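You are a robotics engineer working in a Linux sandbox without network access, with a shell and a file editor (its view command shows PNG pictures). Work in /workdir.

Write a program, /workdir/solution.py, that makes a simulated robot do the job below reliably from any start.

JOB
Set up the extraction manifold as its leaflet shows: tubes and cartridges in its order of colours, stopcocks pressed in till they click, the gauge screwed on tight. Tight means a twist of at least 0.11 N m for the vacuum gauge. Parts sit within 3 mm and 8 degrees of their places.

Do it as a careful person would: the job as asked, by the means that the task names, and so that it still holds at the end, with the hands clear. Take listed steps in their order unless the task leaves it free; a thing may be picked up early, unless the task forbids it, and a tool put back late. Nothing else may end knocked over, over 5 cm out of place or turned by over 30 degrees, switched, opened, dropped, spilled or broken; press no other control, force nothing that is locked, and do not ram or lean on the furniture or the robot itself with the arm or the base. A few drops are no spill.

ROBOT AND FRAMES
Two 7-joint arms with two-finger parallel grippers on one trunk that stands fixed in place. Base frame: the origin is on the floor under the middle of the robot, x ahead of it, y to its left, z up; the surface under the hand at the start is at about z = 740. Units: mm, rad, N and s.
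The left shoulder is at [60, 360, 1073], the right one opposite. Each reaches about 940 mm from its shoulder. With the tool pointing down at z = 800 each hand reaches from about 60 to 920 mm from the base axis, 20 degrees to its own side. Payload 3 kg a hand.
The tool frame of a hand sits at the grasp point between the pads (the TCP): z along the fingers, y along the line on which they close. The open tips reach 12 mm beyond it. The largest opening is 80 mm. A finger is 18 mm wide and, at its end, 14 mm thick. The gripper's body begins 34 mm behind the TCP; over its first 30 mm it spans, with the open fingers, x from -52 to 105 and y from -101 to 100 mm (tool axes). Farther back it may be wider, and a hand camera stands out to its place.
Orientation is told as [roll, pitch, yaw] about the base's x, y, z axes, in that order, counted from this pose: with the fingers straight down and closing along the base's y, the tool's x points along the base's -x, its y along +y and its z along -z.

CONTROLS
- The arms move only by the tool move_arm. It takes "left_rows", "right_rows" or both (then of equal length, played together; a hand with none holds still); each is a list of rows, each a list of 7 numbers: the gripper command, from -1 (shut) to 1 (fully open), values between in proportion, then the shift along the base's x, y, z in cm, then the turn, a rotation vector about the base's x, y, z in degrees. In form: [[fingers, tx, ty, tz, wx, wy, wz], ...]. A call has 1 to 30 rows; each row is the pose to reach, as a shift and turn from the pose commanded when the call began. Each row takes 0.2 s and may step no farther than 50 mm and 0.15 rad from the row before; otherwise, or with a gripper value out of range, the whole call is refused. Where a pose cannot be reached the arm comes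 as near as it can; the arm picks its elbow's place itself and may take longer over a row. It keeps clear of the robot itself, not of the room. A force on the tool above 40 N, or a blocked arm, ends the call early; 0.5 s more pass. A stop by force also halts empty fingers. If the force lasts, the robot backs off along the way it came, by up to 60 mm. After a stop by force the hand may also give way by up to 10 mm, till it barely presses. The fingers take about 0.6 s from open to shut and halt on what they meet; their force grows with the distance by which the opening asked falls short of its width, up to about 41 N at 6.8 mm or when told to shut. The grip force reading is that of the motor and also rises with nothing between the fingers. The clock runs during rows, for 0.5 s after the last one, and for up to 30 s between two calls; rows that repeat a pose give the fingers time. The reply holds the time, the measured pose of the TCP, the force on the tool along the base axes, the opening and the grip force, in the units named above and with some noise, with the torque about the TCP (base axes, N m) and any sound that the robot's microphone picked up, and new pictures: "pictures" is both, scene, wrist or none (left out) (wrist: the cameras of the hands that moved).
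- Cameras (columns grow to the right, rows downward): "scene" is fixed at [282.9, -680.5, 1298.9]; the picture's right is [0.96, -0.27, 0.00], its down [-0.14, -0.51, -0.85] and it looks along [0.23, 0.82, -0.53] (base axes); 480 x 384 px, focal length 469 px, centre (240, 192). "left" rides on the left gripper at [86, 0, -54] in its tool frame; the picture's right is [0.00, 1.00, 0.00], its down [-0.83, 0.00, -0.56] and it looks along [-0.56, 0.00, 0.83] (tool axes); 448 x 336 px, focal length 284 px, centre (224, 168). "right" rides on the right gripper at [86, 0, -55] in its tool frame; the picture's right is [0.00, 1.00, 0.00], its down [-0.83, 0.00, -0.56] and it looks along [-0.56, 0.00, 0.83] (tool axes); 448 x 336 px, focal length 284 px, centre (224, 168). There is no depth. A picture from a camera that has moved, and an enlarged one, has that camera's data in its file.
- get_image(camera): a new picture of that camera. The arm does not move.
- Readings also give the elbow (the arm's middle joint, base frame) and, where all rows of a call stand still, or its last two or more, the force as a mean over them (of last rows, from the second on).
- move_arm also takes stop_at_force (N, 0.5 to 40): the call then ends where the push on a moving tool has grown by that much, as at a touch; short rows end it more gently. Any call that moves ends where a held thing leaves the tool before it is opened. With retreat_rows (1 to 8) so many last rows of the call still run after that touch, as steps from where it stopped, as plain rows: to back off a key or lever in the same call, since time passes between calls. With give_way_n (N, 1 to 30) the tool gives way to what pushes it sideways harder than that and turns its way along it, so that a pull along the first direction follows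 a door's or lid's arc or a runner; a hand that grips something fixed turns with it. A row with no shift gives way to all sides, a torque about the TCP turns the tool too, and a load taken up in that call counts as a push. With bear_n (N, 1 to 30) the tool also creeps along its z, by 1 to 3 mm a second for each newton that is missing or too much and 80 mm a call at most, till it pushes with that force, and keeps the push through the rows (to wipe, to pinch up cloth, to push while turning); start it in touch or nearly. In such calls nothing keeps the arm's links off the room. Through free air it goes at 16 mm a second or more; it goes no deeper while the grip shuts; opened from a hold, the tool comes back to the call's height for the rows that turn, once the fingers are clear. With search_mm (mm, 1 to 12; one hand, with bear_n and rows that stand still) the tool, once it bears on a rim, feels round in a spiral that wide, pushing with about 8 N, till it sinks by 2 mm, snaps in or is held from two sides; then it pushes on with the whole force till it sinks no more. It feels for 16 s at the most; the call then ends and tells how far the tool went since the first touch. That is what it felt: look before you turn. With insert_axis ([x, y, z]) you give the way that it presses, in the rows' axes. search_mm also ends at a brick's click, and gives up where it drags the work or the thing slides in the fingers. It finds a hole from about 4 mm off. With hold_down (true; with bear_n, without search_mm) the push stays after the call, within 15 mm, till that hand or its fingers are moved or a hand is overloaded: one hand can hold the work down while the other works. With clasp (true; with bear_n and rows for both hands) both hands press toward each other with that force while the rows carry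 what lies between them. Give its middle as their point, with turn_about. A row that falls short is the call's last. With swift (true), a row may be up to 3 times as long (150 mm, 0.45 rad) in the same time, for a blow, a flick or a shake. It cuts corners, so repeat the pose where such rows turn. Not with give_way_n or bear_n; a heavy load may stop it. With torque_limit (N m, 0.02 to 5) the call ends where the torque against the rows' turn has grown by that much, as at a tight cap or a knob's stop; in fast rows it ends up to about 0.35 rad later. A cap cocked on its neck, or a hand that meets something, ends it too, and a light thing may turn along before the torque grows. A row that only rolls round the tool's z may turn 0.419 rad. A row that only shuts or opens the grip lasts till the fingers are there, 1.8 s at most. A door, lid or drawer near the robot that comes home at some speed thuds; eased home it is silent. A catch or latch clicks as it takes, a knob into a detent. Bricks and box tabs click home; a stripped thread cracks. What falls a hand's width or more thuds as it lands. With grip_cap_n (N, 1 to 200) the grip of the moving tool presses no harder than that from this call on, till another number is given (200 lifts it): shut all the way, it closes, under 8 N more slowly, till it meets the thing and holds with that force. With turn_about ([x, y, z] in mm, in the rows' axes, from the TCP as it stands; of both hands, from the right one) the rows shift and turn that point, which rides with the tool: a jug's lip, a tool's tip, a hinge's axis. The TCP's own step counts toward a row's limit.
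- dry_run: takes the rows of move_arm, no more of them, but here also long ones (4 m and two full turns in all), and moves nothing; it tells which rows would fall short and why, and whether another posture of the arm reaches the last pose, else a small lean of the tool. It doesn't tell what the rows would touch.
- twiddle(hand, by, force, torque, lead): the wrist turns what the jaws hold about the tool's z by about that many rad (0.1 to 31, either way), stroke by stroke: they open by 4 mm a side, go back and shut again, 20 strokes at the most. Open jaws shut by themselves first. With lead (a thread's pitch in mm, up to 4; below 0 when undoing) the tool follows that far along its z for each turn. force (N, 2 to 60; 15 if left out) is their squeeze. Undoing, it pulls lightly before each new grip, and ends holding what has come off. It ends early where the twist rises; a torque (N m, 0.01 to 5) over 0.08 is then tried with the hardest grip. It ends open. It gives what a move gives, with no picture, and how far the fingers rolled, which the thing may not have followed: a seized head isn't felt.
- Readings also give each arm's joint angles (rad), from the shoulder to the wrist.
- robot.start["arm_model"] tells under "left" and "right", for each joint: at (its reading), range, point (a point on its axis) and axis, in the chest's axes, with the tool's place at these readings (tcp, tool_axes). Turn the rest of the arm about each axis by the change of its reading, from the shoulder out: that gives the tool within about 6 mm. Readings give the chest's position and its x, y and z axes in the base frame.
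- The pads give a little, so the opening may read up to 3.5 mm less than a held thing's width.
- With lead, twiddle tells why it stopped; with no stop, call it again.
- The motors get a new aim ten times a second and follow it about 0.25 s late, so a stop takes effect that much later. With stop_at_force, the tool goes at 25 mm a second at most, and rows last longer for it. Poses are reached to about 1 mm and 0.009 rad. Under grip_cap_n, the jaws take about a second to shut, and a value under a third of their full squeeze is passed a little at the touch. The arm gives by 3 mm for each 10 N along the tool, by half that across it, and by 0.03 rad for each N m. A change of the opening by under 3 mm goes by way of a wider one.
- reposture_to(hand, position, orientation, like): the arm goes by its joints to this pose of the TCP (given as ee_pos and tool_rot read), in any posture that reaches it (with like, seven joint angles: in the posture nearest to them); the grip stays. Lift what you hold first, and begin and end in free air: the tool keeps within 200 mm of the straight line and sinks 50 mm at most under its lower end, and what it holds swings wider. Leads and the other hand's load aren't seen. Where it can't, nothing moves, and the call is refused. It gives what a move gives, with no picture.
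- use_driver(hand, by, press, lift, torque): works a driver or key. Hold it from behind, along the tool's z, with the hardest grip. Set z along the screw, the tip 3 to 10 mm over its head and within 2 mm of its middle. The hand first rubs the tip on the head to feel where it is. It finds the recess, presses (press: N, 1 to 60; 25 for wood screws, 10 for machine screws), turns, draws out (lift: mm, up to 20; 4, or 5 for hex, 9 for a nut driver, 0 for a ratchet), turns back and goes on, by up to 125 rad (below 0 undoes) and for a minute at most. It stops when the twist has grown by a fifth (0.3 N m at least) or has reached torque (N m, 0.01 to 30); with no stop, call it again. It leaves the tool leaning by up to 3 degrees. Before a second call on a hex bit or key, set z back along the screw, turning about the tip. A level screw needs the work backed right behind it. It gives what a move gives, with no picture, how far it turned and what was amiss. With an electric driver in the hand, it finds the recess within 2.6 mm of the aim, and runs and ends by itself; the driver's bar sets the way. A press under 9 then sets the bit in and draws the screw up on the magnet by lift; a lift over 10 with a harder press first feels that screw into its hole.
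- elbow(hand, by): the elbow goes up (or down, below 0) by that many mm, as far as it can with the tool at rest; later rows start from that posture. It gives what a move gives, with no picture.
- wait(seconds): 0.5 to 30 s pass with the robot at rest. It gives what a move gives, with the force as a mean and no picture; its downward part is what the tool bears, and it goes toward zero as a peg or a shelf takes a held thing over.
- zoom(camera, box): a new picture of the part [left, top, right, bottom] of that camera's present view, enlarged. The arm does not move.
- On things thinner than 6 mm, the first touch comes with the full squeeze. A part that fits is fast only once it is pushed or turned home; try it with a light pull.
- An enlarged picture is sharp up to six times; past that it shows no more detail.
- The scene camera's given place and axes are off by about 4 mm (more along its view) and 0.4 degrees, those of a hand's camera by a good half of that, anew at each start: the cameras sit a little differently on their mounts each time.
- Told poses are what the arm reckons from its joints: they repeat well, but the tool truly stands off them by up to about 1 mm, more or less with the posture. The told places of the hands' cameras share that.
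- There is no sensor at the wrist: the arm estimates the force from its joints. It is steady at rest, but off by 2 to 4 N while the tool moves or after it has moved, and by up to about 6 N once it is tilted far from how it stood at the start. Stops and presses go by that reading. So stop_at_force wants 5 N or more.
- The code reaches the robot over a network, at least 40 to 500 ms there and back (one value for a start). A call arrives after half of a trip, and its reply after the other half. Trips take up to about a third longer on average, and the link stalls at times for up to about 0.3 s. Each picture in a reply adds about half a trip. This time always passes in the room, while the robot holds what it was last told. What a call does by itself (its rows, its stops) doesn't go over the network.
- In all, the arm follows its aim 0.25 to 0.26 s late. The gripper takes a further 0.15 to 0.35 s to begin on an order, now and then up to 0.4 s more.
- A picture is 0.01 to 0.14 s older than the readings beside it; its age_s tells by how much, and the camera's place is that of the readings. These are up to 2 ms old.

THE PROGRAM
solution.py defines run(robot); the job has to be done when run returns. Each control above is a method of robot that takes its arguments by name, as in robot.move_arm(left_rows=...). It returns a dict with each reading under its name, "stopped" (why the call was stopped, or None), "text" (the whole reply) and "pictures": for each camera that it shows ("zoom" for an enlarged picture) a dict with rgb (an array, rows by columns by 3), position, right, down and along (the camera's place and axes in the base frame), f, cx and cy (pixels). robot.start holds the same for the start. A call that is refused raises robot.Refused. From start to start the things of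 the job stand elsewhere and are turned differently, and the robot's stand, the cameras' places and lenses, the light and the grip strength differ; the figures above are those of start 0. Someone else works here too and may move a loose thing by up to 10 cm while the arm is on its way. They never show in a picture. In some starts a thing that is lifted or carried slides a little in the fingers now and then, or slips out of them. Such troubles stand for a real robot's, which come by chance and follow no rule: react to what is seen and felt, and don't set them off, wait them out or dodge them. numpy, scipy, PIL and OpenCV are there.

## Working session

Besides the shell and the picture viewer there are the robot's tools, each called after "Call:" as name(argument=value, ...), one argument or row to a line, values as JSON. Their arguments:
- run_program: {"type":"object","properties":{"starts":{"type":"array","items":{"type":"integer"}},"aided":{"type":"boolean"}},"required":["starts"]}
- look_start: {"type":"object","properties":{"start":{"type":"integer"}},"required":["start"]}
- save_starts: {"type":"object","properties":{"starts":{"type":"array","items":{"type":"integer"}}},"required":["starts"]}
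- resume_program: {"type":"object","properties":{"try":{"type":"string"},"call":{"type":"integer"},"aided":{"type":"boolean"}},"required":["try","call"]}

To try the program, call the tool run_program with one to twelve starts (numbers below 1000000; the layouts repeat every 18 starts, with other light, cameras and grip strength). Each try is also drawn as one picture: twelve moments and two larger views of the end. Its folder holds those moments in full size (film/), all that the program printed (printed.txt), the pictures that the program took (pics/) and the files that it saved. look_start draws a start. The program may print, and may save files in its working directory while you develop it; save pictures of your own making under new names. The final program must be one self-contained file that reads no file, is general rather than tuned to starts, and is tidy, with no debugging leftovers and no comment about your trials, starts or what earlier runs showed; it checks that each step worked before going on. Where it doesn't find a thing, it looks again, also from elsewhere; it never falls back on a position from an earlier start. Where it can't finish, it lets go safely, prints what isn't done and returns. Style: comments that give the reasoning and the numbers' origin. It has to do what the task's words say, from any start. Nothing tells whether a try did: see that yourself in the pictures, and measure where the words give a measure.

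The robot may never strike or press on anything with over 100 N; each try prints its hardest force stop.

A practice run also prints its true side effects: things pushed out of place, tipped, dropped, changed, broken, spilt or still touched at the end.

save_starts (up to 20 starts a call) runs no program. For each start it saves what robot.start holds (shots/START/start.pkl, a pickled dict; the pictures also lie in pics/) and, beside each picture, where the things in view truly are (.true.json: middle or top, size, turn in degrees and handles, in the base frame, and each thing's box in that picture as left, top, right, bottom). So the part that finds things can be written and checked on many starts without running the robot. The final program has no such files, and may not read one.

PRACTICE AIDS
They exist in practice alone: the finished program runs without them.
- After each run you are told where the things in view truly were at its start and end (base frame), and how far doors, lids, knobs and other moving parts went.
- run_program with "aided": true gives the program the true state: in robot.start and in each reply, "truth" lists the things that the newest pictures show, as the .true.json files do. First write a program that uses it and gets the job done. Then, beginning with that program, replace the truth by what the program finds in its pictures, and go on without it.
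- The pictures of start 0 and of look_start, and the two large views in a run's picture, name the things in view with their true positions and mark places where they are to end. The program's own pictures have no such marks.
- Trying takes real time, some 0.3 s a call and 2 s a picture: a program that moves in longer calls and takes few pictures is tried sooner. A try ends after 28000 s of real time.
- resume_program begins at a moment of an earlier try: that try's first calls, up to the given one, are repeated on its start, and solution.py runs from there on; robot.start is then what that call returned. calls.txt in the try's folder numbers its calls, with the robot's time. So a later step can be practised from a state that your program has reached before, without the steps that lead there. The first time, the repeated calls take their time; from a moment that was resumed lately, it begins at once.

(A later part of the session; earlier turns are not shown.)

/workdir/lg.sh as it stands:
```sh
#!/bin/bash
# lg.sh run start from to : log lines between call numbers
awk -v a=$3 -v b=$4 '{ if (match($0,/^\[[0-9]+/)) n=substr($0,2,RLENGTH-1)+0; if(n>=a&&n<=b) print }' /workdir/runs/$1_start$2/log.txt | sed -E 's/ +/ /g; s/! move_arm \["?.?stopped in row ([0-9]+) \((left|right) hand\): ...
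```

Call:
run_program(
  starts=[108,120,110,111,116,117,122,124,109,113,119,125],
)

```text
start 108: the program ran to its end; ended at 2335 s after 874 calls; force stops 0; side effects: none; picture: runs/038_start108/film.png
truly, at the start (base frame, mm): tube carrier middle [450.0, 308.0, 802.0], turned 93.0 degrees; manifold lid middle [585.0, 338.0, 767.0], turned -90.0 degrees; collection tube middle [610.0, -174.0, 796.0], turned -90.0 degrees; extraction cartridge middle [647.0, -186.0, 755.0], turned -176.0 degrees; collection tube middle [610.0, -90.0, 796.0], turned -90.0 degrees; extraction cartridge middle [575.0, -184.0, 755.0], turned 5.0 degrees; collection tube middle [610.0, -216.0, 796.0], turned -90.0 degrees; extraction cartridge middle [472.0, -153.0, 755.0], turned -14.0 degrees; collection tube middle [610.0, -132.0, 796.0], turned -90.0 degrees; extraction cartridge middle [626.0, -40.0, 755.0], turned -45.0 degrees; stopcock middle [396.0, 101.0, 752.0], turned 157.0 degrees; stopcock middle [323.0, -182.0, 746.0], turned 12.0 degrees; stopcock middle [340.0, 73.0, 750.0], turned -2.0 degrees; stopcock middle [483.0, -255.0, 753.0], turned 66.0 degrees; vacuum gauge middle [425.0, -8.0, 762.0], turned 60.0 degrees; manifold tank middle [550.0, 79.0, 812.0], turned -90.0 degrees
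truly, at the end (base frame, mm): tube carrier middle [550.0, 105.0, 813.0], turned 90.0 degrees; manifold lid middle [549.0, 106.0, 893.0], turned -91.0 degrees; collection tube middle [551.0, 174.0, 811.0], turned -92.0 degrees; extraction cartridge middle [550.0, 175.0, 944.0], turned -34.0 degrees; collection tube middle [551.0, 134.0, 811.0], turned -91.0 degrees; extraction cartridge middle [550.0, 135.0, 944.0], turned -88.0 degrees; collection tube middle [550.0, 76.0, 811.0], turned -88.0 degrees; extraction cartridge middle [549.0, 78.0, 944.0], turned -161.0 degrees; collection tube middle [550.0, 36.0, 811.0], turned -91.0 degrees; extraction cartridge middle [548.0, 37.0, 944.0], turned 123.0 degrees; stopcock middle [545.0, 135.0, 899.0], turned -91.0 degrees; stopcock middle [545.0, 175.0, 899.0], turned -90.0 degrees; stopcock middle [543.0, 37.0, 899.0], turned -91.0 degrees; stopcock middle [544.0, 77.0, 899.0], turned -90.0 degrees; vacuum gauge middle [548.0, -36.0, 834.0], turned -46.0 degrees; manifold tank middle [549.0, 78.0, 812.0], turned -90.0 degrees
Trouble: the fingers met something on their way down to the stopcock.
Trouble: the fingers missed the stopcock.
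Trouble: the green cartridge is not where it should be.
Trouble: the green cartridge is not where it should be.
The manifold is set up.
robot 2335s cpu 475s calls 874 pics 178

start 120: the program ran to its end; ended at 1412 s after 574 calls; force stops 0; side effects: none; picture: runs/038_start120/film.png
truly, at the start (base frame, mm): tube carrier middle [510.0, 238.0, 802.0], turned -90.0 degrees; manifold lid middle [635.0, 238.0, 767.0], turned -90.0 degrees; collection tube middle [660.0, -274.0, 796.0], turned -90.0 degrees; extraction cartridge middle [610.0, -147.0, 755.0], turned 116.0 degrees; collection tube middle [660.0, -189.0, 796.0], turned -92.0 degrees; extraction cartridge middle [454.0, -397.0, 749.0], turned -75.0 degrees; collection tube middle [660.0, -316.0, 796.0], turned -90.0 degrees; extraction cartridge middle [364.0, -101.0, 749.0], turned -112.0 degrees; collection tube middle [660.0, -232.0, 796.0], turned -90.0 degrees; extraction cartridge middle [555.0, -455.0, 749.0], turned 14.0 degrees; stopcock middle [681.0, -68.0, 752.0], turned -111.0 degrees; stopcock middle [510.0, -372.0, 746.0], turned 79.0 degrees; stopcock middle [377.0, -328.0, 746.0], turned 3.0 degrees; stopcock middle [420.0, -127.0, 752.0], turned 59.0 degrees; vacuum gauge middle [429.0, 170.0, 762.0], turned 127.0 degrees; manifold tank middle [600.0, -21.0, 812.0], turned -90.0 degrees
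truly, at the end (base frame, mm): tube carrier middle [599.0, 10.0, 813.0], turned -90.0 degrees; manifold lid middle [601.0, 9.0, 893.0], turned -90.0 degrees; collection tube middle [600.0, 80.0, 811.0], turned -91.0 degrees; extraction cartridge middle [601.0, 77.0, 944.0], turned 9.0 degrees; collection tube middle [599.0, 40.0, 811.0], turned -93.0 degrees; extraction cartridge middle [601.0, 37.0, 944.0], turned 95.0 degrees; collection tube middle [600.0, -19.0, 811.0], turned 88.0 degrees; extraction cartridge middle [601.0, -21.0, 944.0], turned -117.0 degrees; collection tube middle [599.0, -59.0, 811.0], turned -91.0 degrees; extraction cartridge middle [602.0, -61.0, 944.0], turned 180.0 degrees; stopcock middle [596.0, 38.0, 899.0], turned -90.0 degrees; stopcock middle [596.0, -60.0, 899.0], turned -90.0 degrees; stopcock middle [596.0, 78.0, 899.0], turned -89.0 degrees; stopcock middle [596.0, -20.0, 899.0], turned -91.0 degrees; vacuum gauge middle [601.0, -134.0, 834.0], turned 38.0 degrees; manifold tank middle [600.0, -20.0, 812.0], turned -90.0 degrees
The manifold is set up.
robot 1412s cpu 262s calls 574 pics 114

start 110: the program ran to its end; ended at 1884 s after 774 calls; force stops 0; side effects: none; picture: runs/038_start110/film.png
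truly, at the start (base frame, mm): tube carrier middle [460.0, 338.0, 802.0], turned -90.0 degrees; manifold lid middle [585.0, 338.0, 767.0], turned -90.0 degrees; collection tube middle [610.0, -174.0, 796.0], turned -90.0 degrees; extraction cartridge middle [479.0, 115.0, 755.0], turned 156.0 degrees; collection tube middle [610.0, -90.0, 796.0], turned -90.0 degrees; extraction cartridge middle [356.0, -124.0, 757.0], turned -152.0 degrees; collection tube middle [610.0, -216.0, 796.0], turned -90.0 degrees; extraction cartridge middle [462.0, 217.0, 755.0], turned 84.0 degrees; collection tube middle [610.0, -132.0, 796.0], turned -90.0 degrees; extraction cartridge middle [626.0, 1.0, 755.0], turned -22.0 degrees; stopcock middle [319.0, 15.0, 746.0], turned 24.0 degrees; stopcock middle [627.0, 73.0, 752.0], turned -125.0 degrees; stopcock middle [443.0, -293.0, 746.0], turned -169.0 degrees; stopcock middle [364.0, -204.0, 752.0], turned -11.0 degrees; vacuum gauge middle [335.0, 186.0, 756.0], turned 13.0 degrees; manifold tank middle [550.0, 79.0, 812.0], turned -90.0 degrees
truly, at the end (base frame, mm): tube carrier middle [550.0, 107.0, 813.0], turned -91.0 degrees; manifold lid middle [552.0, 108.0, 893.0], turned -90.0 degrees; collection tube middle [551.0, 177.0, 811.0], turned -91.0 degrees; extraction cartridge middle [553.0, 177.0, 944.0], turned -38.0 degrees; collection tube middle [551.0, 137.0, 811.0], turned -91.0 degrees; extraction cartridge middle [552.0, 137.0, 944.0], turned -129.0 degrees; collection tube middle [550.0, 78.0, 811.0], turned -92.0 degrees; extraction cartridge middle [552.0, 78.0, 944.0], turned -98.0 degrees; collection tube middle [550.0, 38.0, 811.0], turned -90.0 degrees; extraction cartridge middle [552.0, 39.0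, 944.0], turned -156.0 degrees; stopcock middle [547.0, 39.0, 899.0], turned -90.0 degrees; stopcock middle [547.0, 137.0, 899.0], turned -90.0 degrees; stopcock middle [547.0, 79.0, 899.0], turned -90.0 degrees; stopcock middle [547.0, 177.0, 899.0], turned -90.0 degrees; vacuum gauge middle [551.0, -36.0, 834.0], turned 60.0 degrees; manifold tank middle [551.0, 78.0, 812.0], turned -90.0 degrees
Trouble: the left hand has no room to take the stopcock.
The manifold is set up.
robot 1884s cpu 301s calls 774 pics 158

start 111: the program ran to its end; ended at 1665 s after 518 calls; force stops 0; side effects: none; picture: runs/038_start111/film.png
truly, at the start (base frame, mm): tube carrier middle [345.0, 243.0, 802.0], turned 83.0 degrees; manifold lid middle [510.0, 297.0, 767.0], turned 165.0 degrees; collection tube middle [560.0, -224.0, 796.0], turned -90.0 degrees; extraction cartridge middle [515.0, -135.0, 755.0], turned -22.0 degrees; collection tube middle [560.0, -140.0, 796.0], turned -90.0 degrees; extraction cartridge middle [354.0, -328.0, 749.0], turned 83.0 degrees; collection tube middle [560.0, -266.0, 796.0], turned -90.0 degrees; extraction cartridge middle [247.0, -316.0, 747.0], turned -140.0 degrees; collection tube middle [560.0, -182.0, 796.0], turned -90.0 degrees; extraction cartridge middle [624.0, -355.0, 749.0], turned -176.0 degrees; stopcock middle [281.0, -29.0, 746.0], turned 155.0 degrees; stopcock middle [628.0, -286.0, 746.0], turned 6.0 degrees; stopcock middle [410.0, -322.0, 746.0], turned -3.0 degrees; stopcock middle [407.0, -270.0, 752.0], turned -15.0 degrees; vacuum gauge middle [356.0, 29.0, 762.0], turned 38.0 degrees; manifold tank middle [500.0, 29.0, 812.0], turned -90.0 degrees
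truly, at the end (base frame, mm): tube carrier middle [502.0, 58.0, 813.0], turned 90.0 degrees; manifold lid middle [504.0, 56.0, 893.0], turned 90.0 degrees; collection tube middle [502.0, 128.0, 811.0], turned -89.0 degrees; extraction cartridge middle [428.0, 512.0, 749.0], turned 116.0 degrees; collection tube middle [502.0, 88.0, 811.0], turned -90.0 degrees; extraction cartridge middle [449.0, -416.0, 749.0], turned -8.0 degrees; collection tube middle [502.0, 30.0, 811.0], turned -87.0 degrees; extraction cartridge middle [247.0, -316.0, 747.0], turned -140.0 degrees; collection tube middle [502.0, -11.0, 811.0], turned -90.0 degrees; extraction cartridge middle [624.0, -355.0, 749.0], turned -176.0 degrees; stopcock middle [216.0, -67.0, 52.0], turned -103.0 degrees; stopcock middle [499.0, 85.0, 899.0], turned -89.0 degrees; stopcock middle [499.0, 125.0, 899.0], turned -89.0 degrees; stopcock middle [499.0, 27.0, 899.0], turned -89.0 degrees; vacuum gauge middle [369.0, 5.0, 766.0], turned 36.0 degrees
Trouble: the right hand has no room to take the stopcock.
Trouble: the stopcock is not where it should be.
Trouble: no hand can get there to look.
Trouble: no hand can get there to look.
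Trouble: no hand can get there to look.
Trouble: no hand can get there to look.
Trouble: no hand can get there to look.
Trouble: no hand can get there to look.
Trouble: no hand can get there to look.
Stopping: it went wrong 8 times over.
Not done: stopcock, red cartridge, yellow cartridge, green cartridge, blue cartridge, gauge, tightening the gauge.
robot 1665s cpu 474s calls 518 pics 129

start 116: the program ran to its end; ended at 1697 s after 679 calls; force stops 0; side effects: none; picture: runs/038_start116/film.png
truly, at the start (base frame, mm): tube carrier middle [526.0, 298.0, 802.0], turned 112.0 degrees; manifold lid middle [685.0, 288.0, 767.0], turned -90.0 degrees; collection tube middle [710.0, -224.0, 796.0], turned -90.0 degrees; extraction cartridge middle [580.0, -113.0, 755.0], turned 164.0 degrees; collection tube middle [710.0, -140.0, 796.0], turned -90.0 degrees; extraction cartridge middle [575.0, -25.0, 755.0], turned -49.0 degrees; collection tube middle [710.0, -266.0, 796.0], turned -90.0 degrees; extraction cartridge middle [738.0, 98.0, 756.0], turned 108.0 degrees; collection tube middle [710.0, -182.0, 796.0], turned -90.0 degrees; extraction cartridge middle [781.0, -187.0, 755.0], turned 63.0 degrees; stopcock middle [735.0, -54.0, 752.0], turned 174.0 degrees; stopcock middle [742.0, -208.0, 752.0], turned -69.0 degrees; stopcock middle [532.0, 16.0, 752.0], turned -41.0 degrees; stopcock middle [783.0, -223.0, 746.0], turned -164.0 degrees; vacuum gauge middle [540.0, 80.0, 762.0], turned -116.0 degrees; manifold tank middle [650.0, 29.0, 812.0], turned -90.0 degrees
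truly, at the end (base frame, mm): tube carrier middle [648.0, 56.0, 813.0], turned 90.0 degrees; manifold lid middle [650.0, 55.0, 893.0], turned -90.0 degrees; collection tube middle [648.0, 126.0, 811.0], turned -88.0 degrees; extraction cartridge middle [650.0, 124.0, 944.0], turned 2.0 degrees; collection tube middle [648.0, 85.0, 811.0], turned -91.0 degrees; extraction cartridge middle [650.0, 84.0, 944.0], turned -51.0 degrees; collection tube middle [648.0, 27.0, 811.0], turned -75.0 degrees; extraction cartridge middle [650.0, 26.0, 944.0], turned 77.0 degrees; collection tube middle [648.0, -12.0, 811.0], turned -88.0 degrees; extraction cartridge middle [650.0, -14.0, 944.0], turned 156.0 degrees; stopcock middle [645.0, 84.0, 899.0], turned -90.0 degrees; stopcock middle [644.0, 124.0, 899.0], turned -90.0 degrees; stopcock middle [645.0, 26.0, 899.0], turned -90.0 degrees; stopcock middle [645.0, -14.0, 899.0], turned -90.0 degrees; vacuum gauge middle [649.0, -88.0, 834.0], turned -54.0 degrees; manifold tank middle [649.0, 26.0, 812.0], turned -90.0 degrees
Trouble: the green cartridge slipped out of the fingers.
The manifold is set up.
robot 1697s cpu 350s calls 679 pics 137

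start 117: the program ran to its end; ended at 1496 s after 540 calls; force stops 0; side effects: none; picture: runs/038_start117/film.png
truly, at the start (base frame, mm): tube carrier middle [399.0, 253.0, 802.0], turned -54.0 degrees; manifold lid middle [535.0, 238.0, 767.0], turned -90.0 degrees; collection tube middle [560.0, -274.0, 796.0], turned -90.0 degrees; extraction cartridge middle [316.0, -154.0, 757.0], turned 65.0 degrees; collection tube middle [560.0, -190.0, 796.0], turned -90.0 degrees; extraction cartridge middle [314.0, -41.0, 755.0], turned 16.0 degrees; collection tube middle [560.0, -316.0, 796.0], turned -90.0 degrees; extraction cartridge middle [371.0, -59.0, 755.0], turned 130.0 degrees; collection tube middle [560.0, -232.0, 796.0], turned -90.0 degrees; extraction cartridge middle [415.0, -5.0, 755.0], turned 100.0 degrees; stopcock middle [447.0, -400.0, 746.0], turned 115.0 degrees; stopcock middle [427.0, -110.0, 752.0], turned -92.0 degrees; stopcock middle [527.0, -247.0, 752.0], turned -20.0 degrees; stopcock middle [335.0, -364.0, 746.0], turned -76.0 degrees; vacuum gauge middle [410.0, 53.0, 762.0], turned 68.0 degrees; manifold tank middle [500.0, -21.0, 812.0], turned -90.0 degrees
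truly, at the end (base frame, mm): tube carrier middle [500.0, 6.0, 813.0], turned -90.0 degrees; manifold lid middle [501.0, 8.0, 893.0], turned -90.0 degrees; collection tube middle [500.0, 75.0, 811.0], turned -91.0 degrees; extraction cartridge middle [501.0, 77.0, 944.0], turned -106.0 degrees; collection tube middle [500.0, 35.0, 811.0], turned -91.0 degrees; extraction cartridge middle [501.0, 37.0, 944.0], turned -33.0 degrees; collection tube middle [501.0, -23.0, 811.0], turned -91.0 degrees; extraction cartridge middle [501.0, -21.0, 944.0], turned -4.0 degrees; collection tube middle [501.0, -63.0, 811.0], turned -90.0 degrees; extraction cartridge middle [501.0, -61.0, 944.0], turned 155.0 degrees; stopcock middle [496.0, 37.0, 899.0], turned -91.0 degrees; stopcock middle [496.0, -21.0, 899.0], turned -89.0 degrees; stopcock middle [496.0, 77.0, 899.0], turned -89.0 degrees; stopcock middle [496.0, -61.0, 899.0], turned -91.0 degrees; vacuum gauge middle [500.0, -135.0, 834.0], turned -170.0 degrees; manifold tank middle [500.0, -21.0, 812.0], turned -90.0 degrees
The manifold is set up.
robot 1496s cpu 255s calls 540 pics 107

start 122: the program ran to its end; ended at 1576 s after 643 calls; force stops 0; side effects: none; picture: runs/038_start122/film.png
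truly, at the start (base frame, mm): tube carrier middle [365.0, 336.0, 802.0], turned -112.0 degrees; manifold lid middle [538.0, 321.0, 767.0], turned 93.0 degrees; collection tube middle [560.0, -174.0, 796.0], turned -90.0 degrees; extraction cartridge middle [303.0, -119.0, 758.0], turned 149.0 degrees; collection tube middle [560.0, -90.0, 796.0], turned -90.0 degrees; extraction cartridge middle [340.0, -311.0, 749.0], turned 62.0 degrees; collection tube middle [560.0, -216.0, 796.0], turned -90.0 degrees; extraction cartridge middle [520.0, -232.0, 757.0], turned -150.0 degrees; collection tube middle [560.0, -132.0, 796.0], turned -90.0 degrees; extraction cartridge middle [392.0, -264.0, 749.0], turned 82.0 degrees; stopcock middle [434.0, 129.0, 752.0], turned 84.0 degrees; stopcock middle [271.0, -37.0, 746.0], turned 65.0 degrees; stopcock middle [574.0, -22.0, 752.0], turned 19.0 degrees; stopcock middle [479.0, -287.0, 746.0], turned -12.0 degrees; vacuum gauge middle [411.0, 28.0, 762.0], turned 59.0 degrees; manifold tank middle [500.0, 79.0, 812.0], turned -90.0 degrees
truly, at the end (base frame, mm): tube carrier middle [501.0, 108.0, 813.0], turned 90.0 degrees; manifold lid middle [502.0, 109.0, 893.0], turned 90.0 degrees; collection tube middle [500.0, 178.0, 811.0], turned -90.0 degrees; extraction cartridge middle [502.0, 178.0, 944.0], turned -26.0 degrees; extraction cartridge middle [502.0, 138.0, 944.0], turned -133.0 degrees; extraction cartridge middle [503.0, 80.0, 944.0], turned -20.0 degrees; collection tube middle [502.0, 39.0, 811.0], turned -87.0 degrees; extraction cartridge middle [503.0, 40.0, 944.0], turned -111.0 degrees; stopcock middle [497.0, 138.0, 899.0], turned -90.0 degrees; stopcock middle [497.0, 40.0, 899.0], turned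 -90.0 degrees; stopcock middle [497.0, 80.0, 899.0], turned -90.0 degrees; stopcock middle [497.0, 178.0, 899.0], turned -90.0 degrees; vacuum gauge middle [502.0, -35.0, 834.0], turned 179.0 degrees; manifold tank middle [501.0, 79.0, 812.0], turned -90.0 degrees; manifold kit tray middle [455.0, 100.0, 758.0], turned -90.0 degrees
Trouble: the stopcock is off its place.
The manifold is set up.
robot 1576s cpu 274s calls 643 pics 129

start 124: the program ran to its end; ended at 1587 s after 614 calls; force stops 0; side effects: none; picture: runs/038_start124/film.png
truly, at the start (base frame, mm): tube carrier middle [400.0, 211.0, 802.0], turned 88.0 degrees; manifold lid middle [535.0, 238.0, 767.0], turned -90.0 degrees; collection tube middle [560.0, -274.0, 796.0], turned -90.0 degrees; extraction cartridge middle [545.0, -425.0, 749.0], turned 90.0 degrees; collection tube middle [560.0, -190.0, 796.0], turned -90.0 degrees; extraction cartridge middle [419.0, -251.0, 755.0], turned -158.0 degrees; collection tube middle [560.0, -316.0, 796.0], turned -90.0 degrees; extraction cartridge middle [422.0, -369.0, 753.0], turned -148.0 degrees; collection tube middle [560.0, -232.0, 796.0], turned -90.0 degrees; extraction cartridge middle [592.0, -117.0, 756.0], turned 58.0 degrees; stopcock middle [382.0, 69.0, 752.0], turned 86.0 degrees; stopcock middle [500.0, -366.0, 747.0], turned 76.0 degrees; stopcock middle [526.0, -197.0, 752.0], turned 132.0 degrees; stopcock middle [351.0, -360.0, 749.0], turned 94.0 degrees; vacuum gauge middle [332.0, -25.0, 762.0], turned -178.0 degrees; manifold tank middle [500.0, -21.0, 812.0], turned -90.0 degrees
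truly, at the end (base frame, mm): tube carrier middle [502.0, 6.0, 813.0], turned 90.0 degrees; manifold lid middle [502.0, 5.0, 893.0], turned -89.0 degrees; collection tube middle [501.0, 76.0, 811.0], turned -92.0 degrees; extraction cartridge middle [501.0, 74.0, 944.0], turned -90.0 degrees; collection tube middle [502.0, 36.0, 811.0], turned -90.0 degrees; extraction cartridge middle [501.0, 34.0, 944.0], turned -111.0 degrees; collection tube middle [502.0, -23.0, 811.0], turned 90.0 degrees; extraction cartridge middle [502.0, -24.0, 944.0], turned 156.0 degrees; collection tube middle [503.0, -63.0, 811.0], turned -87.0 degrees; extraction cartridge middle [503.0, -64.0, 944.0], turned -68.0 degrees; stopcock middle [497.0, -24.0, 899.0], turned -89.0 degrees; stopcock middle [496.0, 74.0, 899.0], turned -90.0 degrees; stopcock middle [496.0, 34.0, 899.0], turned -89.0 degrees; stopcock middle [498.0, -64.0, 899.0], turned -90.0 degrees; vacuum gauge middle [504.0, -137.0, 834.0], turned 34.0 degrees; manifold tank middle [502.0, -23.0, 812.0], turned -89.0 degrees
Trouble: the fingers missed the carrier.
Trouble: the right hand has no room to take the blue cartridge.
The manifold is set up.
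robot 1587s cpu 314s calls 614 pics 123

start 109: the program ran to its end; ended at 1705 s after 633 calls; force stops 0; side effects: none; picture: runs/038_start109/film.png
truly, at the start (base frame, mm): tube carrier middle [444.0, 354.0, 802.0], turned -131.0 degrees; manifold lid middle [585.0, 338.0, 767.0], turned -90.0 degrees; collection tube middle [610.0, -174.0, 796.0], turned -90.0 degrees; extraction cartridge middle [447.0, 200.0, 755.0], turned -80.0 degrees; collection tube middle [610.0, -90.0, 796.0], turned -90.0 degrees; extraction cartridge middle [470.0, -81.0, 755.0], turned 0.0 degrees; collection tube middle [610.0, -216.0, 796.0], turned -90.0 degrees; extraction cartridge middle [382.0, -171.0, 755.0], turned -155.0 degrees; collection tube middle [610.0, -132.0, 796.0], turned -90.0 degrees; extraction cartridge middle [499.0, -244.0, 757.0], turned 58.0 degrees; stopcock middle [330.0, 78.0, 746.0], turned -37.0 degrees; stopcock middle [705.0, -148.0, 746.0], turned -133.0 degrees; stopcock middle [332.0, -143.0, 746.0], turned -134.0 degrees; stopcock middle [415.0, 118.0, 752.0], turned 41.0 degrees; vacuum gauge middle [462.0, 26.0, 762.0], turned 132.0 degrees; manifold tank middle [550.0, 79.0, 812.0], turned -90.0 degrees
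truly, at the end (base frame, mm): tube carrier middle [553.0, 109.0, 813.0], turned 89.0 degrees; manifold lid middle [553.0, 109.0, 893.0], turned -91.0 degrees; collection tube middle [554.0, 178.0, 811.0], turned -87.0 degrees; extraction cartridge middle [554.0, 178.0, 944.0], turned -81.0 degrees; collection tube middle [553.0, 138.0, 811.0], turned -91.0 degrees; extraction cartridge middle [553.0, 138.0, 944.0], turned 178.0 degrees; collection tube middle [553.0, 80.0, 811.0], turned -89.0 degrees; extraction cartridge middle [553.0, 80.0, 944.0], turned 71.0 degrees; collection tube middle [552.0, 39.0, 811.0], turned -88.0 degrees; extraction cartridge middle [552.0, 40.0, 944.0], turned -125.0 degrees; stopcock middle [549.0, 178.0, 899.0], turned -90.0 degrees; stopcock middle [548.0, 138.0, 899.0], turned -90.0 degrees; stopcock middle [547.0, 40.0, 899.0], turned -91.0 degrees; stopcock middle [547.0, 80.0, 899.0], turned -90.0 degrees; vacuum gauge middle [550.0, -35.0, 834.0], turned 133.0 degrees; manifold tank middle [552.0, 79.0, 812.0], turned -91.0 degrees
The manifold is set up.
robot 1705s cpu 321s calls 633 pics 126

start 113: the program ran to its end; ended at 1607 s after 595 calls; force stops 0; side effects: none; picture: runs/038_start113/film.png
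truly, at the start (base frame, mm): tube carrier middle [410.0, 388.0, 802.0], turned -90.0 degrees; manifold lid middle [535.0, 388.0, 767.0], turned -90.0 degrees; collection tube middle [560.0, -124.0, 796.0], turned -90.0 degrees; extraction cartridge middle [321.0, -226.0, 753.0], turned -174.0 degrees; collection tube middle [560.0, -40.0, 796.0], turned -90.0 degrees; extraction cartridge middle [599.0, -222.0, 749.0], turned 105.0 degrees; collection tube middle [560.0, -166.0, 796.0], turned -90.0 degrees; extraction cartridge middle [342.0, 241.0, 755.0], turned 35.0 degrees; collection tube middle [560.0, -82.0, 796.0], turned -90.0 degrees; extraction cartridge middle [368.0, 6.0, 755.0], turned 81.0 degrees; stopcock middle [524.0, -21.0, 752.0], turned 12.0 degrees; stopcock middle [403.0, -238.0, 746.0], turned -18.0 degrees; stopcock middle [401.0, 160.0, 752.0], turned 5.0 degrees; stopcock middle [322.0, -105.0, 752.0], turned 158.0 degrees; vacuum gauge middle [310.0, 106.0, 762.0], turned -122.0 degrees; manifold tank middle [500.0, 129.0, 812.0], turned -90.0 degrees
truly, at the end (base frame, mm): tube carrier middle [504.0, 157.0, 813.0], turned -91.0 degrees; manifold lid middle [505.0, 156.0, 893.0], turned -91.0 degrees; collection tube middle [505.0, 227.0, 811.0], turned -91.0 degrees; extraction cartridge middle [506.0, 225.0, 944.0], turned -82.0 degrees; extraction cartridge middle [505.0, 185.0, 944.0], turned -172.0 degrees; extraction cartridge middle [504.0, 127.0, 944.0], turned 83.0 degrees; extraction cartridge middle [504.0, 87.0, 944.0], turned -162.0 degrees; stopcock middle [500.0, 185.0, 899.0], turned -91.0 degrees; stopcock middle [501.0, 225.0, 899.0], turned -92.0 degrees; stopcock middle [499.0, 127.0, 899.0], turned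 -91.0 degrees; stopcock middle [498.0, 87.0, 899.0], turned -91.0 degrees; vacuum gauge middle [501.0, 14.0, 834.0], turned 150.0 degrees; manifold tank middle [503.0, 128.0, 812.0], turned -91.0 degrees; manifold kit tray middle [455.0, 149.0, 758.0], turned -90.0 degrees
Trouble: the fingers missed the carrier.
The manifold is set up.
robot 1607s cpu 357s calls 595 pics 118

start 119: the program ran to its end; ended at 1703 s after 678 calls; force stops 0; side effects: none; picture: runs/038_start119/film.png
truly, at the start (base frame, mm): tube carrier middle [460.0, 338.0, 802.0], turned -90.0 degrees; manifold lid middle [585.0, 338.0, 767.0], turned -90.0 degrees; collection tube middle [610.0, -174.0, 796.0], turned -90.0 degrees; extraction cartridge middle [636.0, -44.0, 756.0], turned 61.0 degrees; collection tube middle [610.0, -90.0, 796.0], turned -90.0 degrees; extraction cartridge middle [729.0, -137.0, 749.0], turned 136.0 degrees; collection tube middle [610.0, -216.0, 796.0], turned -90.0 degrees; extraction cartridge middle [641.0, -270.0, 749.0], turned -79.0 degrees; collection tube middle [610.0, -132.0, 796.0], turned -90.0 degrees; extraction cartridge middle [448.0, -352.0, 749.0], turned 138.0 degrees; stopcock middle [373.0, -94.0, 752.0], turned 135.0 degrees; stopcock middle [335.0, -162.0, 748.0], turned -58.0 degrees; stopcock middle [456.0, 49.0, 752.0], turned -177.0 degrees; stopcock middle [316.0, 44.0, 746.0], turned 41.0 degrees; vacuum gauge middle [391.0, 124.0, 762.0], turned -31.0 degrees; manifold tank middle [550.0, 79.0, 812.0], turned -90.0 degrees
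truly, at the end (base frame, mm): tube carrier middle [551.0, 109.0, 813.0], turned -90.0 degrees; manifold lid middle [552.0, 110.0, 893.0], turned -90.0 degrees; collection tube middle [552.0, 179.0, 811.0], turned -91.0 degrees; extraction cartridge middle [553.0, 179.0, 944.0], turned 140.0 degrees; collection tube middle [551.0, 139.0, 811.0], turned -91.0 degrees; extraction cartridge middle [553.0, 139.0, 944.0], turned -115.0 degrees; collection tube middle [551.0, 80.0, 811.0], turned -89.0 degrees; extraction cartridge middle [552.0, 81.0, 944.0], turned -124.0 degrees; collection tube middle [551.0, 40.0, 811.0], turned -91.0 degrees; extraction cartridge middle [552.0, 41.0, 944.0], turned -145.0 degrees; stopcock middle [547.0, 139.0, 899.0], turned -91.0 degrees; stopcock middle [547.0, 81.0, 899.0], turned -91.0 degrees; stopcock middle [546.0, 41.0, 899.0], turned -90.0 degrees; stopcock middle [548.0, 179.0, 899.0], turned -92.0 degrees; vacuum gauge middle [550.0, -34.0, 834.0], turned -62.0 degrees; manifold tank middle [551.0, 80.0, 812.0], turned -90.0 degrees
Trouble: the red cartridge slipped out of the fingers.
Trouble: the red cartridge is not where it should be.
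The manifold is set up.
robot 1702s cpu 322s calls 678 pics 141

start 125: the program ran to its end; ended at 1581 s after 622 calls; force stops 0; side effects: none; picture: runs/038_start125/film.png
truly, at the start (base frame, mm): tube carrier middle [396.0, 219.0, 802.0], turned 102.0 degrees; manifold lid middle [535.0, 238.0, 767.0], turned -90.0 degrees; collection tube middle [560.0, -274.0, 796.0], turned -90.0 degrees; extraction cartridge middle [397.0, -105.0, 755.0], turned -88.0 degrees; collection tube middle [560.0, -190.0, 796.0], turned -90.0 degrees; extraction cartridge middle [491.0, -439.0, 749.0], turned -41.0 degrees; collection tube middle [560.0, -316.0, 796.0], turned -90.0 degrees; extraction cartridge middle [573.0, 12.0, 755.0], turned -151.0 degrees; collection tube middle [560.0, -232.0, 796.0], turned -90.0 degrees; extraction cartridge middle [307.0, -166.0, 757.0], turned -81.0 degrees; stopcock middle [322.0, -389.0, 746.0], turned 174.0 degrees; stopcock middle [447.0, -459.0, 746.0], turned 109.0 degrees; stopcock middle [357.0, -8.0, 752.0], turned 15.0 degrees; stopcock middle [276.0, -315.0, 746.0], turned -40.0 degrees; vacuum gauge middle [408.0, 33.0, 762.0], turned 98.0 degrees; manifold tank middle [500.0, -21.0, 812.0], turned -90.0 degrees
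truly, at the end (base frame, mm): tube carrier middle [501.0, 9.0, 813.0], turned 90.0 degrees; manifold lid middle [502.0, 9.0, 893.0], turned -90.0 degrees; collection tube middle [501.0, 78.0, 811.0], turned -88.0 degrees; extraction cartridge middle [501.0, 78.0, 944.0], turned -55.0 degrees; collection tube middle [501.0, 38.0, 811.0], turned -90.0 degrees; extraction cartridge middle [502.0, 38.0, 944.0], turned -161.0 degrees; collection tube middle [501.0, -20.0, 811.0], turned 91.0 degrees; extraction cartridge middle [502.0, -20.0, 944.0], turned -57.0 degrees; collection tube middle [501.0, -60.0, 811.0], turned -87.0 degrees; extraction cartridge middle [502.0, -60.0, 944.0], turned 156.0 degrees; stopcock middle [496.0, 38.0, 899.0], turned -91.0 degrees; stopcock middle [497.0, -20.0, 899.0], turned -90.0 degrees; stopcock middle [496.0, 78.0, 899.0], turned -89.0 degrees; stopcock middle [497.0, -60.0, 899.0], turned -91.0 degrees; vacuum gauge middle [501.0, -135.0, 834.0], turned -141.0 degrees; manifold tank middle [501.0, -21.0, 812.0], turned -90.0 degrees
Trouble: the green cartridge is not where it should be.
The manifold is set up.
robot 1581s cpu 285s calls 622 pics 129
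```

```bash
cd /workdir; grep -n "STEP\|TROUBLE\|DRAG\|SHIFT\|heard" runs/038_start111/log.txt | cut -c1-200 | tail -42
```

```text
14:[24 71s] STEP sink_carrier state23 cpu 36 pics 15
24:[44 121s] STEP stand_tube red 69.0 state43 cpu 40 pics 20
33:[62 162s] STEP stand_tube yellow 29.0 state61 cpu 44 pics 24
42:[79 196s] STEP stand_tube green -29.0 state78 cpu 47 pics 28
51:[96 232s] STEP stand_tube blue -69.0 state95 cpu 51 pics 32
60:[113 266s] STEP close_lid state112 cpu 55 pics 36
69:[131 304s] STEP press_stopcock 29.0 state130 cpu 58 pics 40
70:[131 304s] DRAG to [ -0. 220.]
74:[147 376s] SHIFT red cartridge
80:[158 424s]      ! move_arm ['heard: thud']
83:[165 438s] DRAG to [0. 0.]
101:[219 580s]      ! move_arm ['heard: snap']
104:[223 586s] STEP press_stopcock -29.0 state222 cpu 124 pics 54
108:[227 612s] TROUBLE <run_path>.Trouble: the right hand has no room to take the stopcock
109:[228 616s] SHIFT stopcock
130:[279 776s]      ! move_arm ['heard: snap']
133:[283 781s] STEP press_stopcock 69.0 state282 cpu 190 pics 64
134:[283 781s] SHIFT yellow cartridge
142:[300 857s] SHIFT stopcock
162:[348 988s]      ! move_arm ['heard: snap']
165:[352 993s] STEP press_stopcock -69.0 state351 cpu 248 pics 75
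166:[352 993s] SHIFT stopcock
171:[360 1035s] TROUBLE <run_path>.Trouble: the stopcock is not where it should be
175:[383 1136s] TROUBLE <run_path>.Trouble: no hand can get there to look
178:[404 1221s] TROUBLE <run_path>.Trouble: no hand can get there to look
182:[426 1303s] TROUBLE <run_path>.Trouble: no hand can get there to look
185:[447 1386s] TROUBLE <run_path>.Trouble: no hand can get there to look
190:[473 1490s] TROUBLE <run_path>.Trouble: no hand can get there to look
193:[494 1573s] TROUBLE <run_path>.Trouble: no hand can get there to look
197:[516 1661s] TROUBLE <run_path>.Trouble: no hand can get there to look
215:[516 1661s] TROUBLE <run_path>.Trouble: it went wrong 8 times over
```

View /workdir/runs/038_start111/film.png

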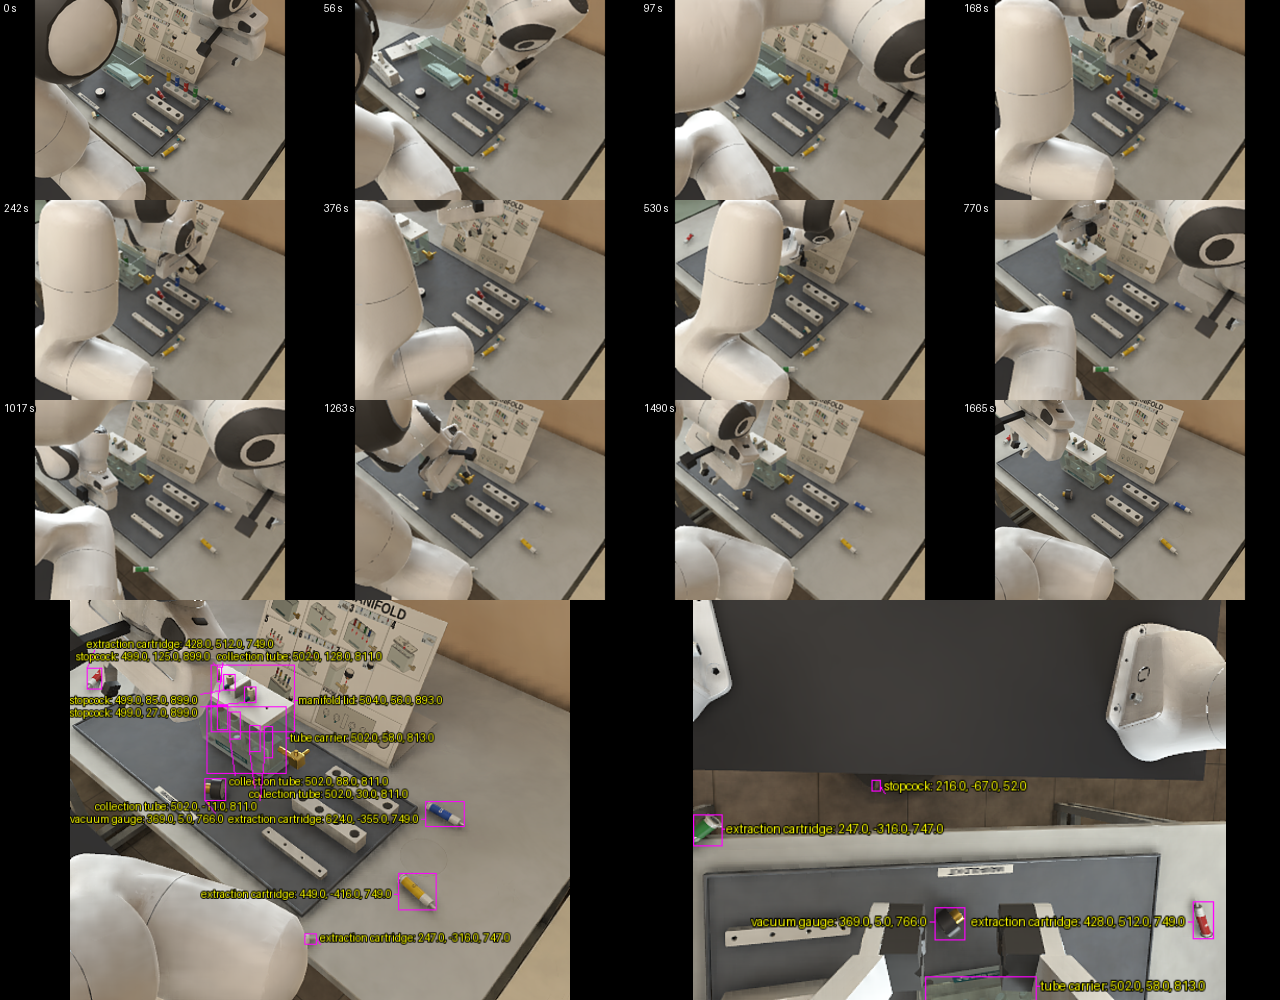

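```bash
cd /workdir && ./lg.sh 038 111 0 24 170 | grep -v "^$"; ./lg.sh 038 111 131 225 200;  ./lg.sh 038 111 348 385 200; ls runs/038_start111/film
```

```text
[4 7s] measure lid [0.99] moved [0.9 0.2 -0.1] [-0. -0. 0.] at [510. 297. 767.] tilt 0
[4 7s] measure carrier [0.81] moved [1.2 1.2 -0.2] [0. -0. -2.] at [345. 243. 802.] tilt 0
[4 7s] measure gauge [0.86] moved [-2.5 1.1 -0.4] [0. 0. -0.] at [357. 28. 762.] tilt 0
[4 7s] measure tank [0.55] moved [1.5 0.1 -0.1] [0. -0. -0.] at [501. 28. 812.] tilt 0
[10 46s] ELBOW left planned/before/after z [1362. 1331. 1357.] [-0.2 -0.8 -0.3 2.6 -0.2 1.3 -0.4] tool off 1.0
[15 54s] locate red cartridge [0.73, 0.32] True p [515. -133. 752.] at [514. -136. 755.] tilt 87
[16 54s] locate yellow cartridge [0.73, 0.41] True p [334. -327. 752.] at [353. -330. 749.] tilt 88
[17 54s] locate green cartridge [0.67, 0.39] True p [234. -299. 752.] at [247. -318. 749.] tilt 88
[18 54s] locate stopcock [0.41, 0.41, 0.41, 0.41, 0.41, 0.22, 0.22, 0.21, 0.22, 0.23] True p [289. -39. 752.] at [279. -31. 745.] tilt 88
[19 54s] locate stopcock [0.42, 0.43, 0.42, 0.39, 0.42, 0.18, 0.19, 0.18, 0.19, 0.17] True p [617. -286. 752.] at [627. -287. 746.] tilt 86
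[20 54s] locate stopcock [0.52, 0.28, 0.26, 0.25, 0.27, 0.25] True p [400. -268. 752.] at [406. -272. 752.] tilt 90
[21 54s] locate stopcock [0.4, 0.22] True p [403. -320. 752.] at [409. -323. 745.] tilt 90
[24 71s] locate blue cartridge [0.83, 0.39, 0.34, 0.37, 0.14, 0.35] True p [622. -334. 752.] at [624. -356. 749.] tilt 86
[24 71s] STEP sink_carrier state23 cpu 36 pics 15
[131 304s] measure lid [0.98] moved [0.3 -0.4 -0.] [-0. -0. 0.] at [500. 57. 893.] tilt 0
[131 304s] STEP press_stopcock 29.0 state130 cpu 58 pics 40
[131 304s] DRAG to [-0. 220.]
[139 358s] dragged right p[500.4 159.4 814.8] z[-0. 0.63 -0.78] F[2.0, 3.0, 0.5] gap 11.8 gf 43.8
[144 371s] ELBOW right planned/before/after z [1315. 1290. 1310.] [1.2 0.5 -0.4 1.7 0.5 1. -0.1] tool off 0.2
[145 371s] measure tank [0.52] moved [3. -0.4 0.] [0. 0. -1.] at [503. 247. 812.] tilt 0
[147 376s] SHIFT red cartridge
[147 376s] PICK red cartridge
[149 389s] ELBOW right planned/before/after z [1363. 1294. 1359.] [-0.3 -0.7 -0.3 2.6 -0.2 1.3 -0.4] tool off 0.5
[152 399s] locate red cartridge [0.78, 0.39] True p [510. -147. 755.] at [515. -134. 754.] tilt 89
[152 399s] grasp red cartridge left cost 5.1 toolz [0.15 0.07 -0.99] w 50 axis [-0.99 -0. -0.17] at [32.1 0. 13.8]
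[157 412s] holds left p[509.8 -135. 802.1] z[0.14 0.08 -0.99] F[-1.9, 3.7, -17.9] gap 15.8 gf 44.3
[158 424s] ! move_arm ['heard: thud']
[160 430s] lower red cartridge off [-0.3 -0.2 0.3] left p[431.6 514.1 760.1] z[-0.14 -0.08 -0.99] F[1.3, 1.6, 1.1] gap 13.8 gf 44.3
[165 438s] locate red cartridge [0.74, 0.35] True p [437. 516. 751.] at [428. 512. 748.] tilt 87
[165 438s] DRAG to [0. 0.]
[174 466s] dragged right p[502.7 -61.4 816.1] z[-0. 0.63 -0.78] F[2.3, 0.7, -10.0] gap 11.8 gf 44.2
[179 476s] measure tank [0.53] moved [1.3 1.4 0.] [0. 0. 0.] at [504. 28. 812.] tilt 0
[181 480s] PICK stopcock
[184 497s] locate stopcock [0.45, 0.23] True p [633. -291. 746.] at [627. -286. 745.] tilt 90
[184 497s] grasp stopcock right cost 7.0 toolz [-0.05 0.5 -0.87] w 17 axis [-0.87 -0. -0.5] at [13.2 0. 18.5]
[189 510s] holds right p[633. -297.6 800.6] z[-0.04 0.5 -0.87] F[2.8, 2.4, -3.0] gap 12.6 gf 43.6
[190 510s] grip stopcock [0.53, 0.54] slid [-0.1 0. 0.3] [0. 1. 1.] at [627. -285. 790.] tilt 91 
[193 521s] grip stopcock [0.3, 0.31] slid [-0.3 -0. 0.2] [0. 0. 0.] at [508. -9. 920.] tilt 0 
[195 525s] lower stopcock off [0. 0.2 2.4] right p[510.3 -20.8 918.] z[-0.48 0.73 -0.48] F[2.4, 4.6, 2.8] gap 12.6 gf 43.6
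[197 526s] grip stopcock [0.26, 0.27] slid [-0.2 0. 0.1] [-0. -0. -0.] at [507. -8. 910.] tilt 1 
[199 530s] lower stopcock off [-0.8 0.2 -0.7] right p[509.7 -20.8 914.9] z[-0.48 0.73 -0.49] F[3.9, 6.3, -3.1] gap 12.6 gf 44.6
[202 535s] PICK stopcock
[207 555s] measure stopcock [0.55] moved [-0.1 -0.5 -0.2] [0. 0. -0.] at [508. -9. 900.] tilt 0
[207 555s] grasp stopcock left cost 2.0 toolz [-0. 0. -1.] w 24 axis [-0. -0. -1.] at [-0. -0. 25.]
[213 567s] holds left p[504.6 -12.6 962.4] z[-0.01 0. -1.] F[-0.3, 0.5, -2.5] gap 13.0 gf 43.8
[214 567s] grip stopcock [0.68, 0.68] slid [-0.7 -0. 0.6] [0. -2. 1.] at [507. -8. 945.] tilt 2 
[217 575s] grip stopcock [0.61, 0.61] slid [-0.1 0. 0.1] [-0. -0. -0.] at [499. 85. 920.] tilt 0 
[219 580s] ! move_arm ['heard: snap']
[219 580s] lower stopcock off [-0.3 -0.2 2.] left p[503.6 85.8 915.9] z[-0. 0.03 -1.] F[-1.5, 2.6, 3.6] gap 13.0 gf 44.1
[223 586s] measure stopcock [0.6] moved [-0.4 0.9 -0.1] [-0. -0. 2.] at [498. 86. 899.] tilt 0
[223 586s] STEP press_stopcock -29.0 state222 cpu 124 pics 54
[223 586s] PICK stopcock
[225 607s] ELBOW left planned/before/after z [1363. 1338. 1358.] [-0.2 -0.8 -0.3 2.6 -0.2 1.3 -0.4] tool off 0.9
[348 988s] ! move_arm ['heard: snap']
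[348 988s] lower stopcock off [-0.1 -0.3 2.] left p[503.5 125.4 915.8] z[-0. 0.03 -1.] F[-0.3, 1.8, 5.4] gap 13.0 gf 44.2
[352 993s] measure stopcock [0.6] moved [-0.1 0.6 -0.1] [-0. -0. 2.] at [498. 126. 899.] tilt 0
[352 993s] STEP press_stopcock -69.0 state351 cpu 248 pics 75
[352 993s] SHIFT stopcock
[352 993s] PICK stopcock
[355 1018s] locate stopcock [0.04, 0.03, 0.04, 0.11, 0.04, 0.07, 0.11, 0.02, 0.11, 0.03] False p [277. -24. 745.] at [279. -31. 745.] tilt 88
[358 1030s] locate stopcock [0.02, 0.02, 0.07, 0.02, 0.1, 0.0, 0.0, 0.0, 0.0, 0.0] False p [277. -24. 745.] at [279. -31. 745.] tilt 88
[360 1035s] locate stopcock [0.03, 0.04, 0.03, 0.04, 0.04, 0.01, 0.01, 0.01, 0.02, 0.02] False p [277. -24. 745.] at [279. -31. 745.] tilt 88
[360 1035s] TROUBLE the stopcock is not where it should be
[363 1046s] ELBOW left planned/before/after z [1362. 1267. 1359.] [-0.3 -0.7 -0.3 2.6 -0.2 1.3 -0.4] tool off 0.7
[376 1091s] EXAMINE stopcock [0.06, 0.05, 0.08, 0.04, 0.06, 0.05, 0.04, 0.05, 0.05, 0.03, 0.04] False p [464. 14. 760.] None 
[381 1119s] EXAMINE stopcock [0.06, 0.01, 0.05, 0.05, 0.05, 0.05, 0.07, 0.05, 0.05, 0.05, 0.06] False p [238. -87. 934.] None 
[383 1136s] TROUBLE no hand can get there to look
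00_0s.png
01_56s.png
02_97s.png
03_168s.png
04_242s.png
05_376s.png
06_530s.png
07_770s.png
08_1017s.png
09_1263s.png
10_1490s.png
11_1665s.png
```

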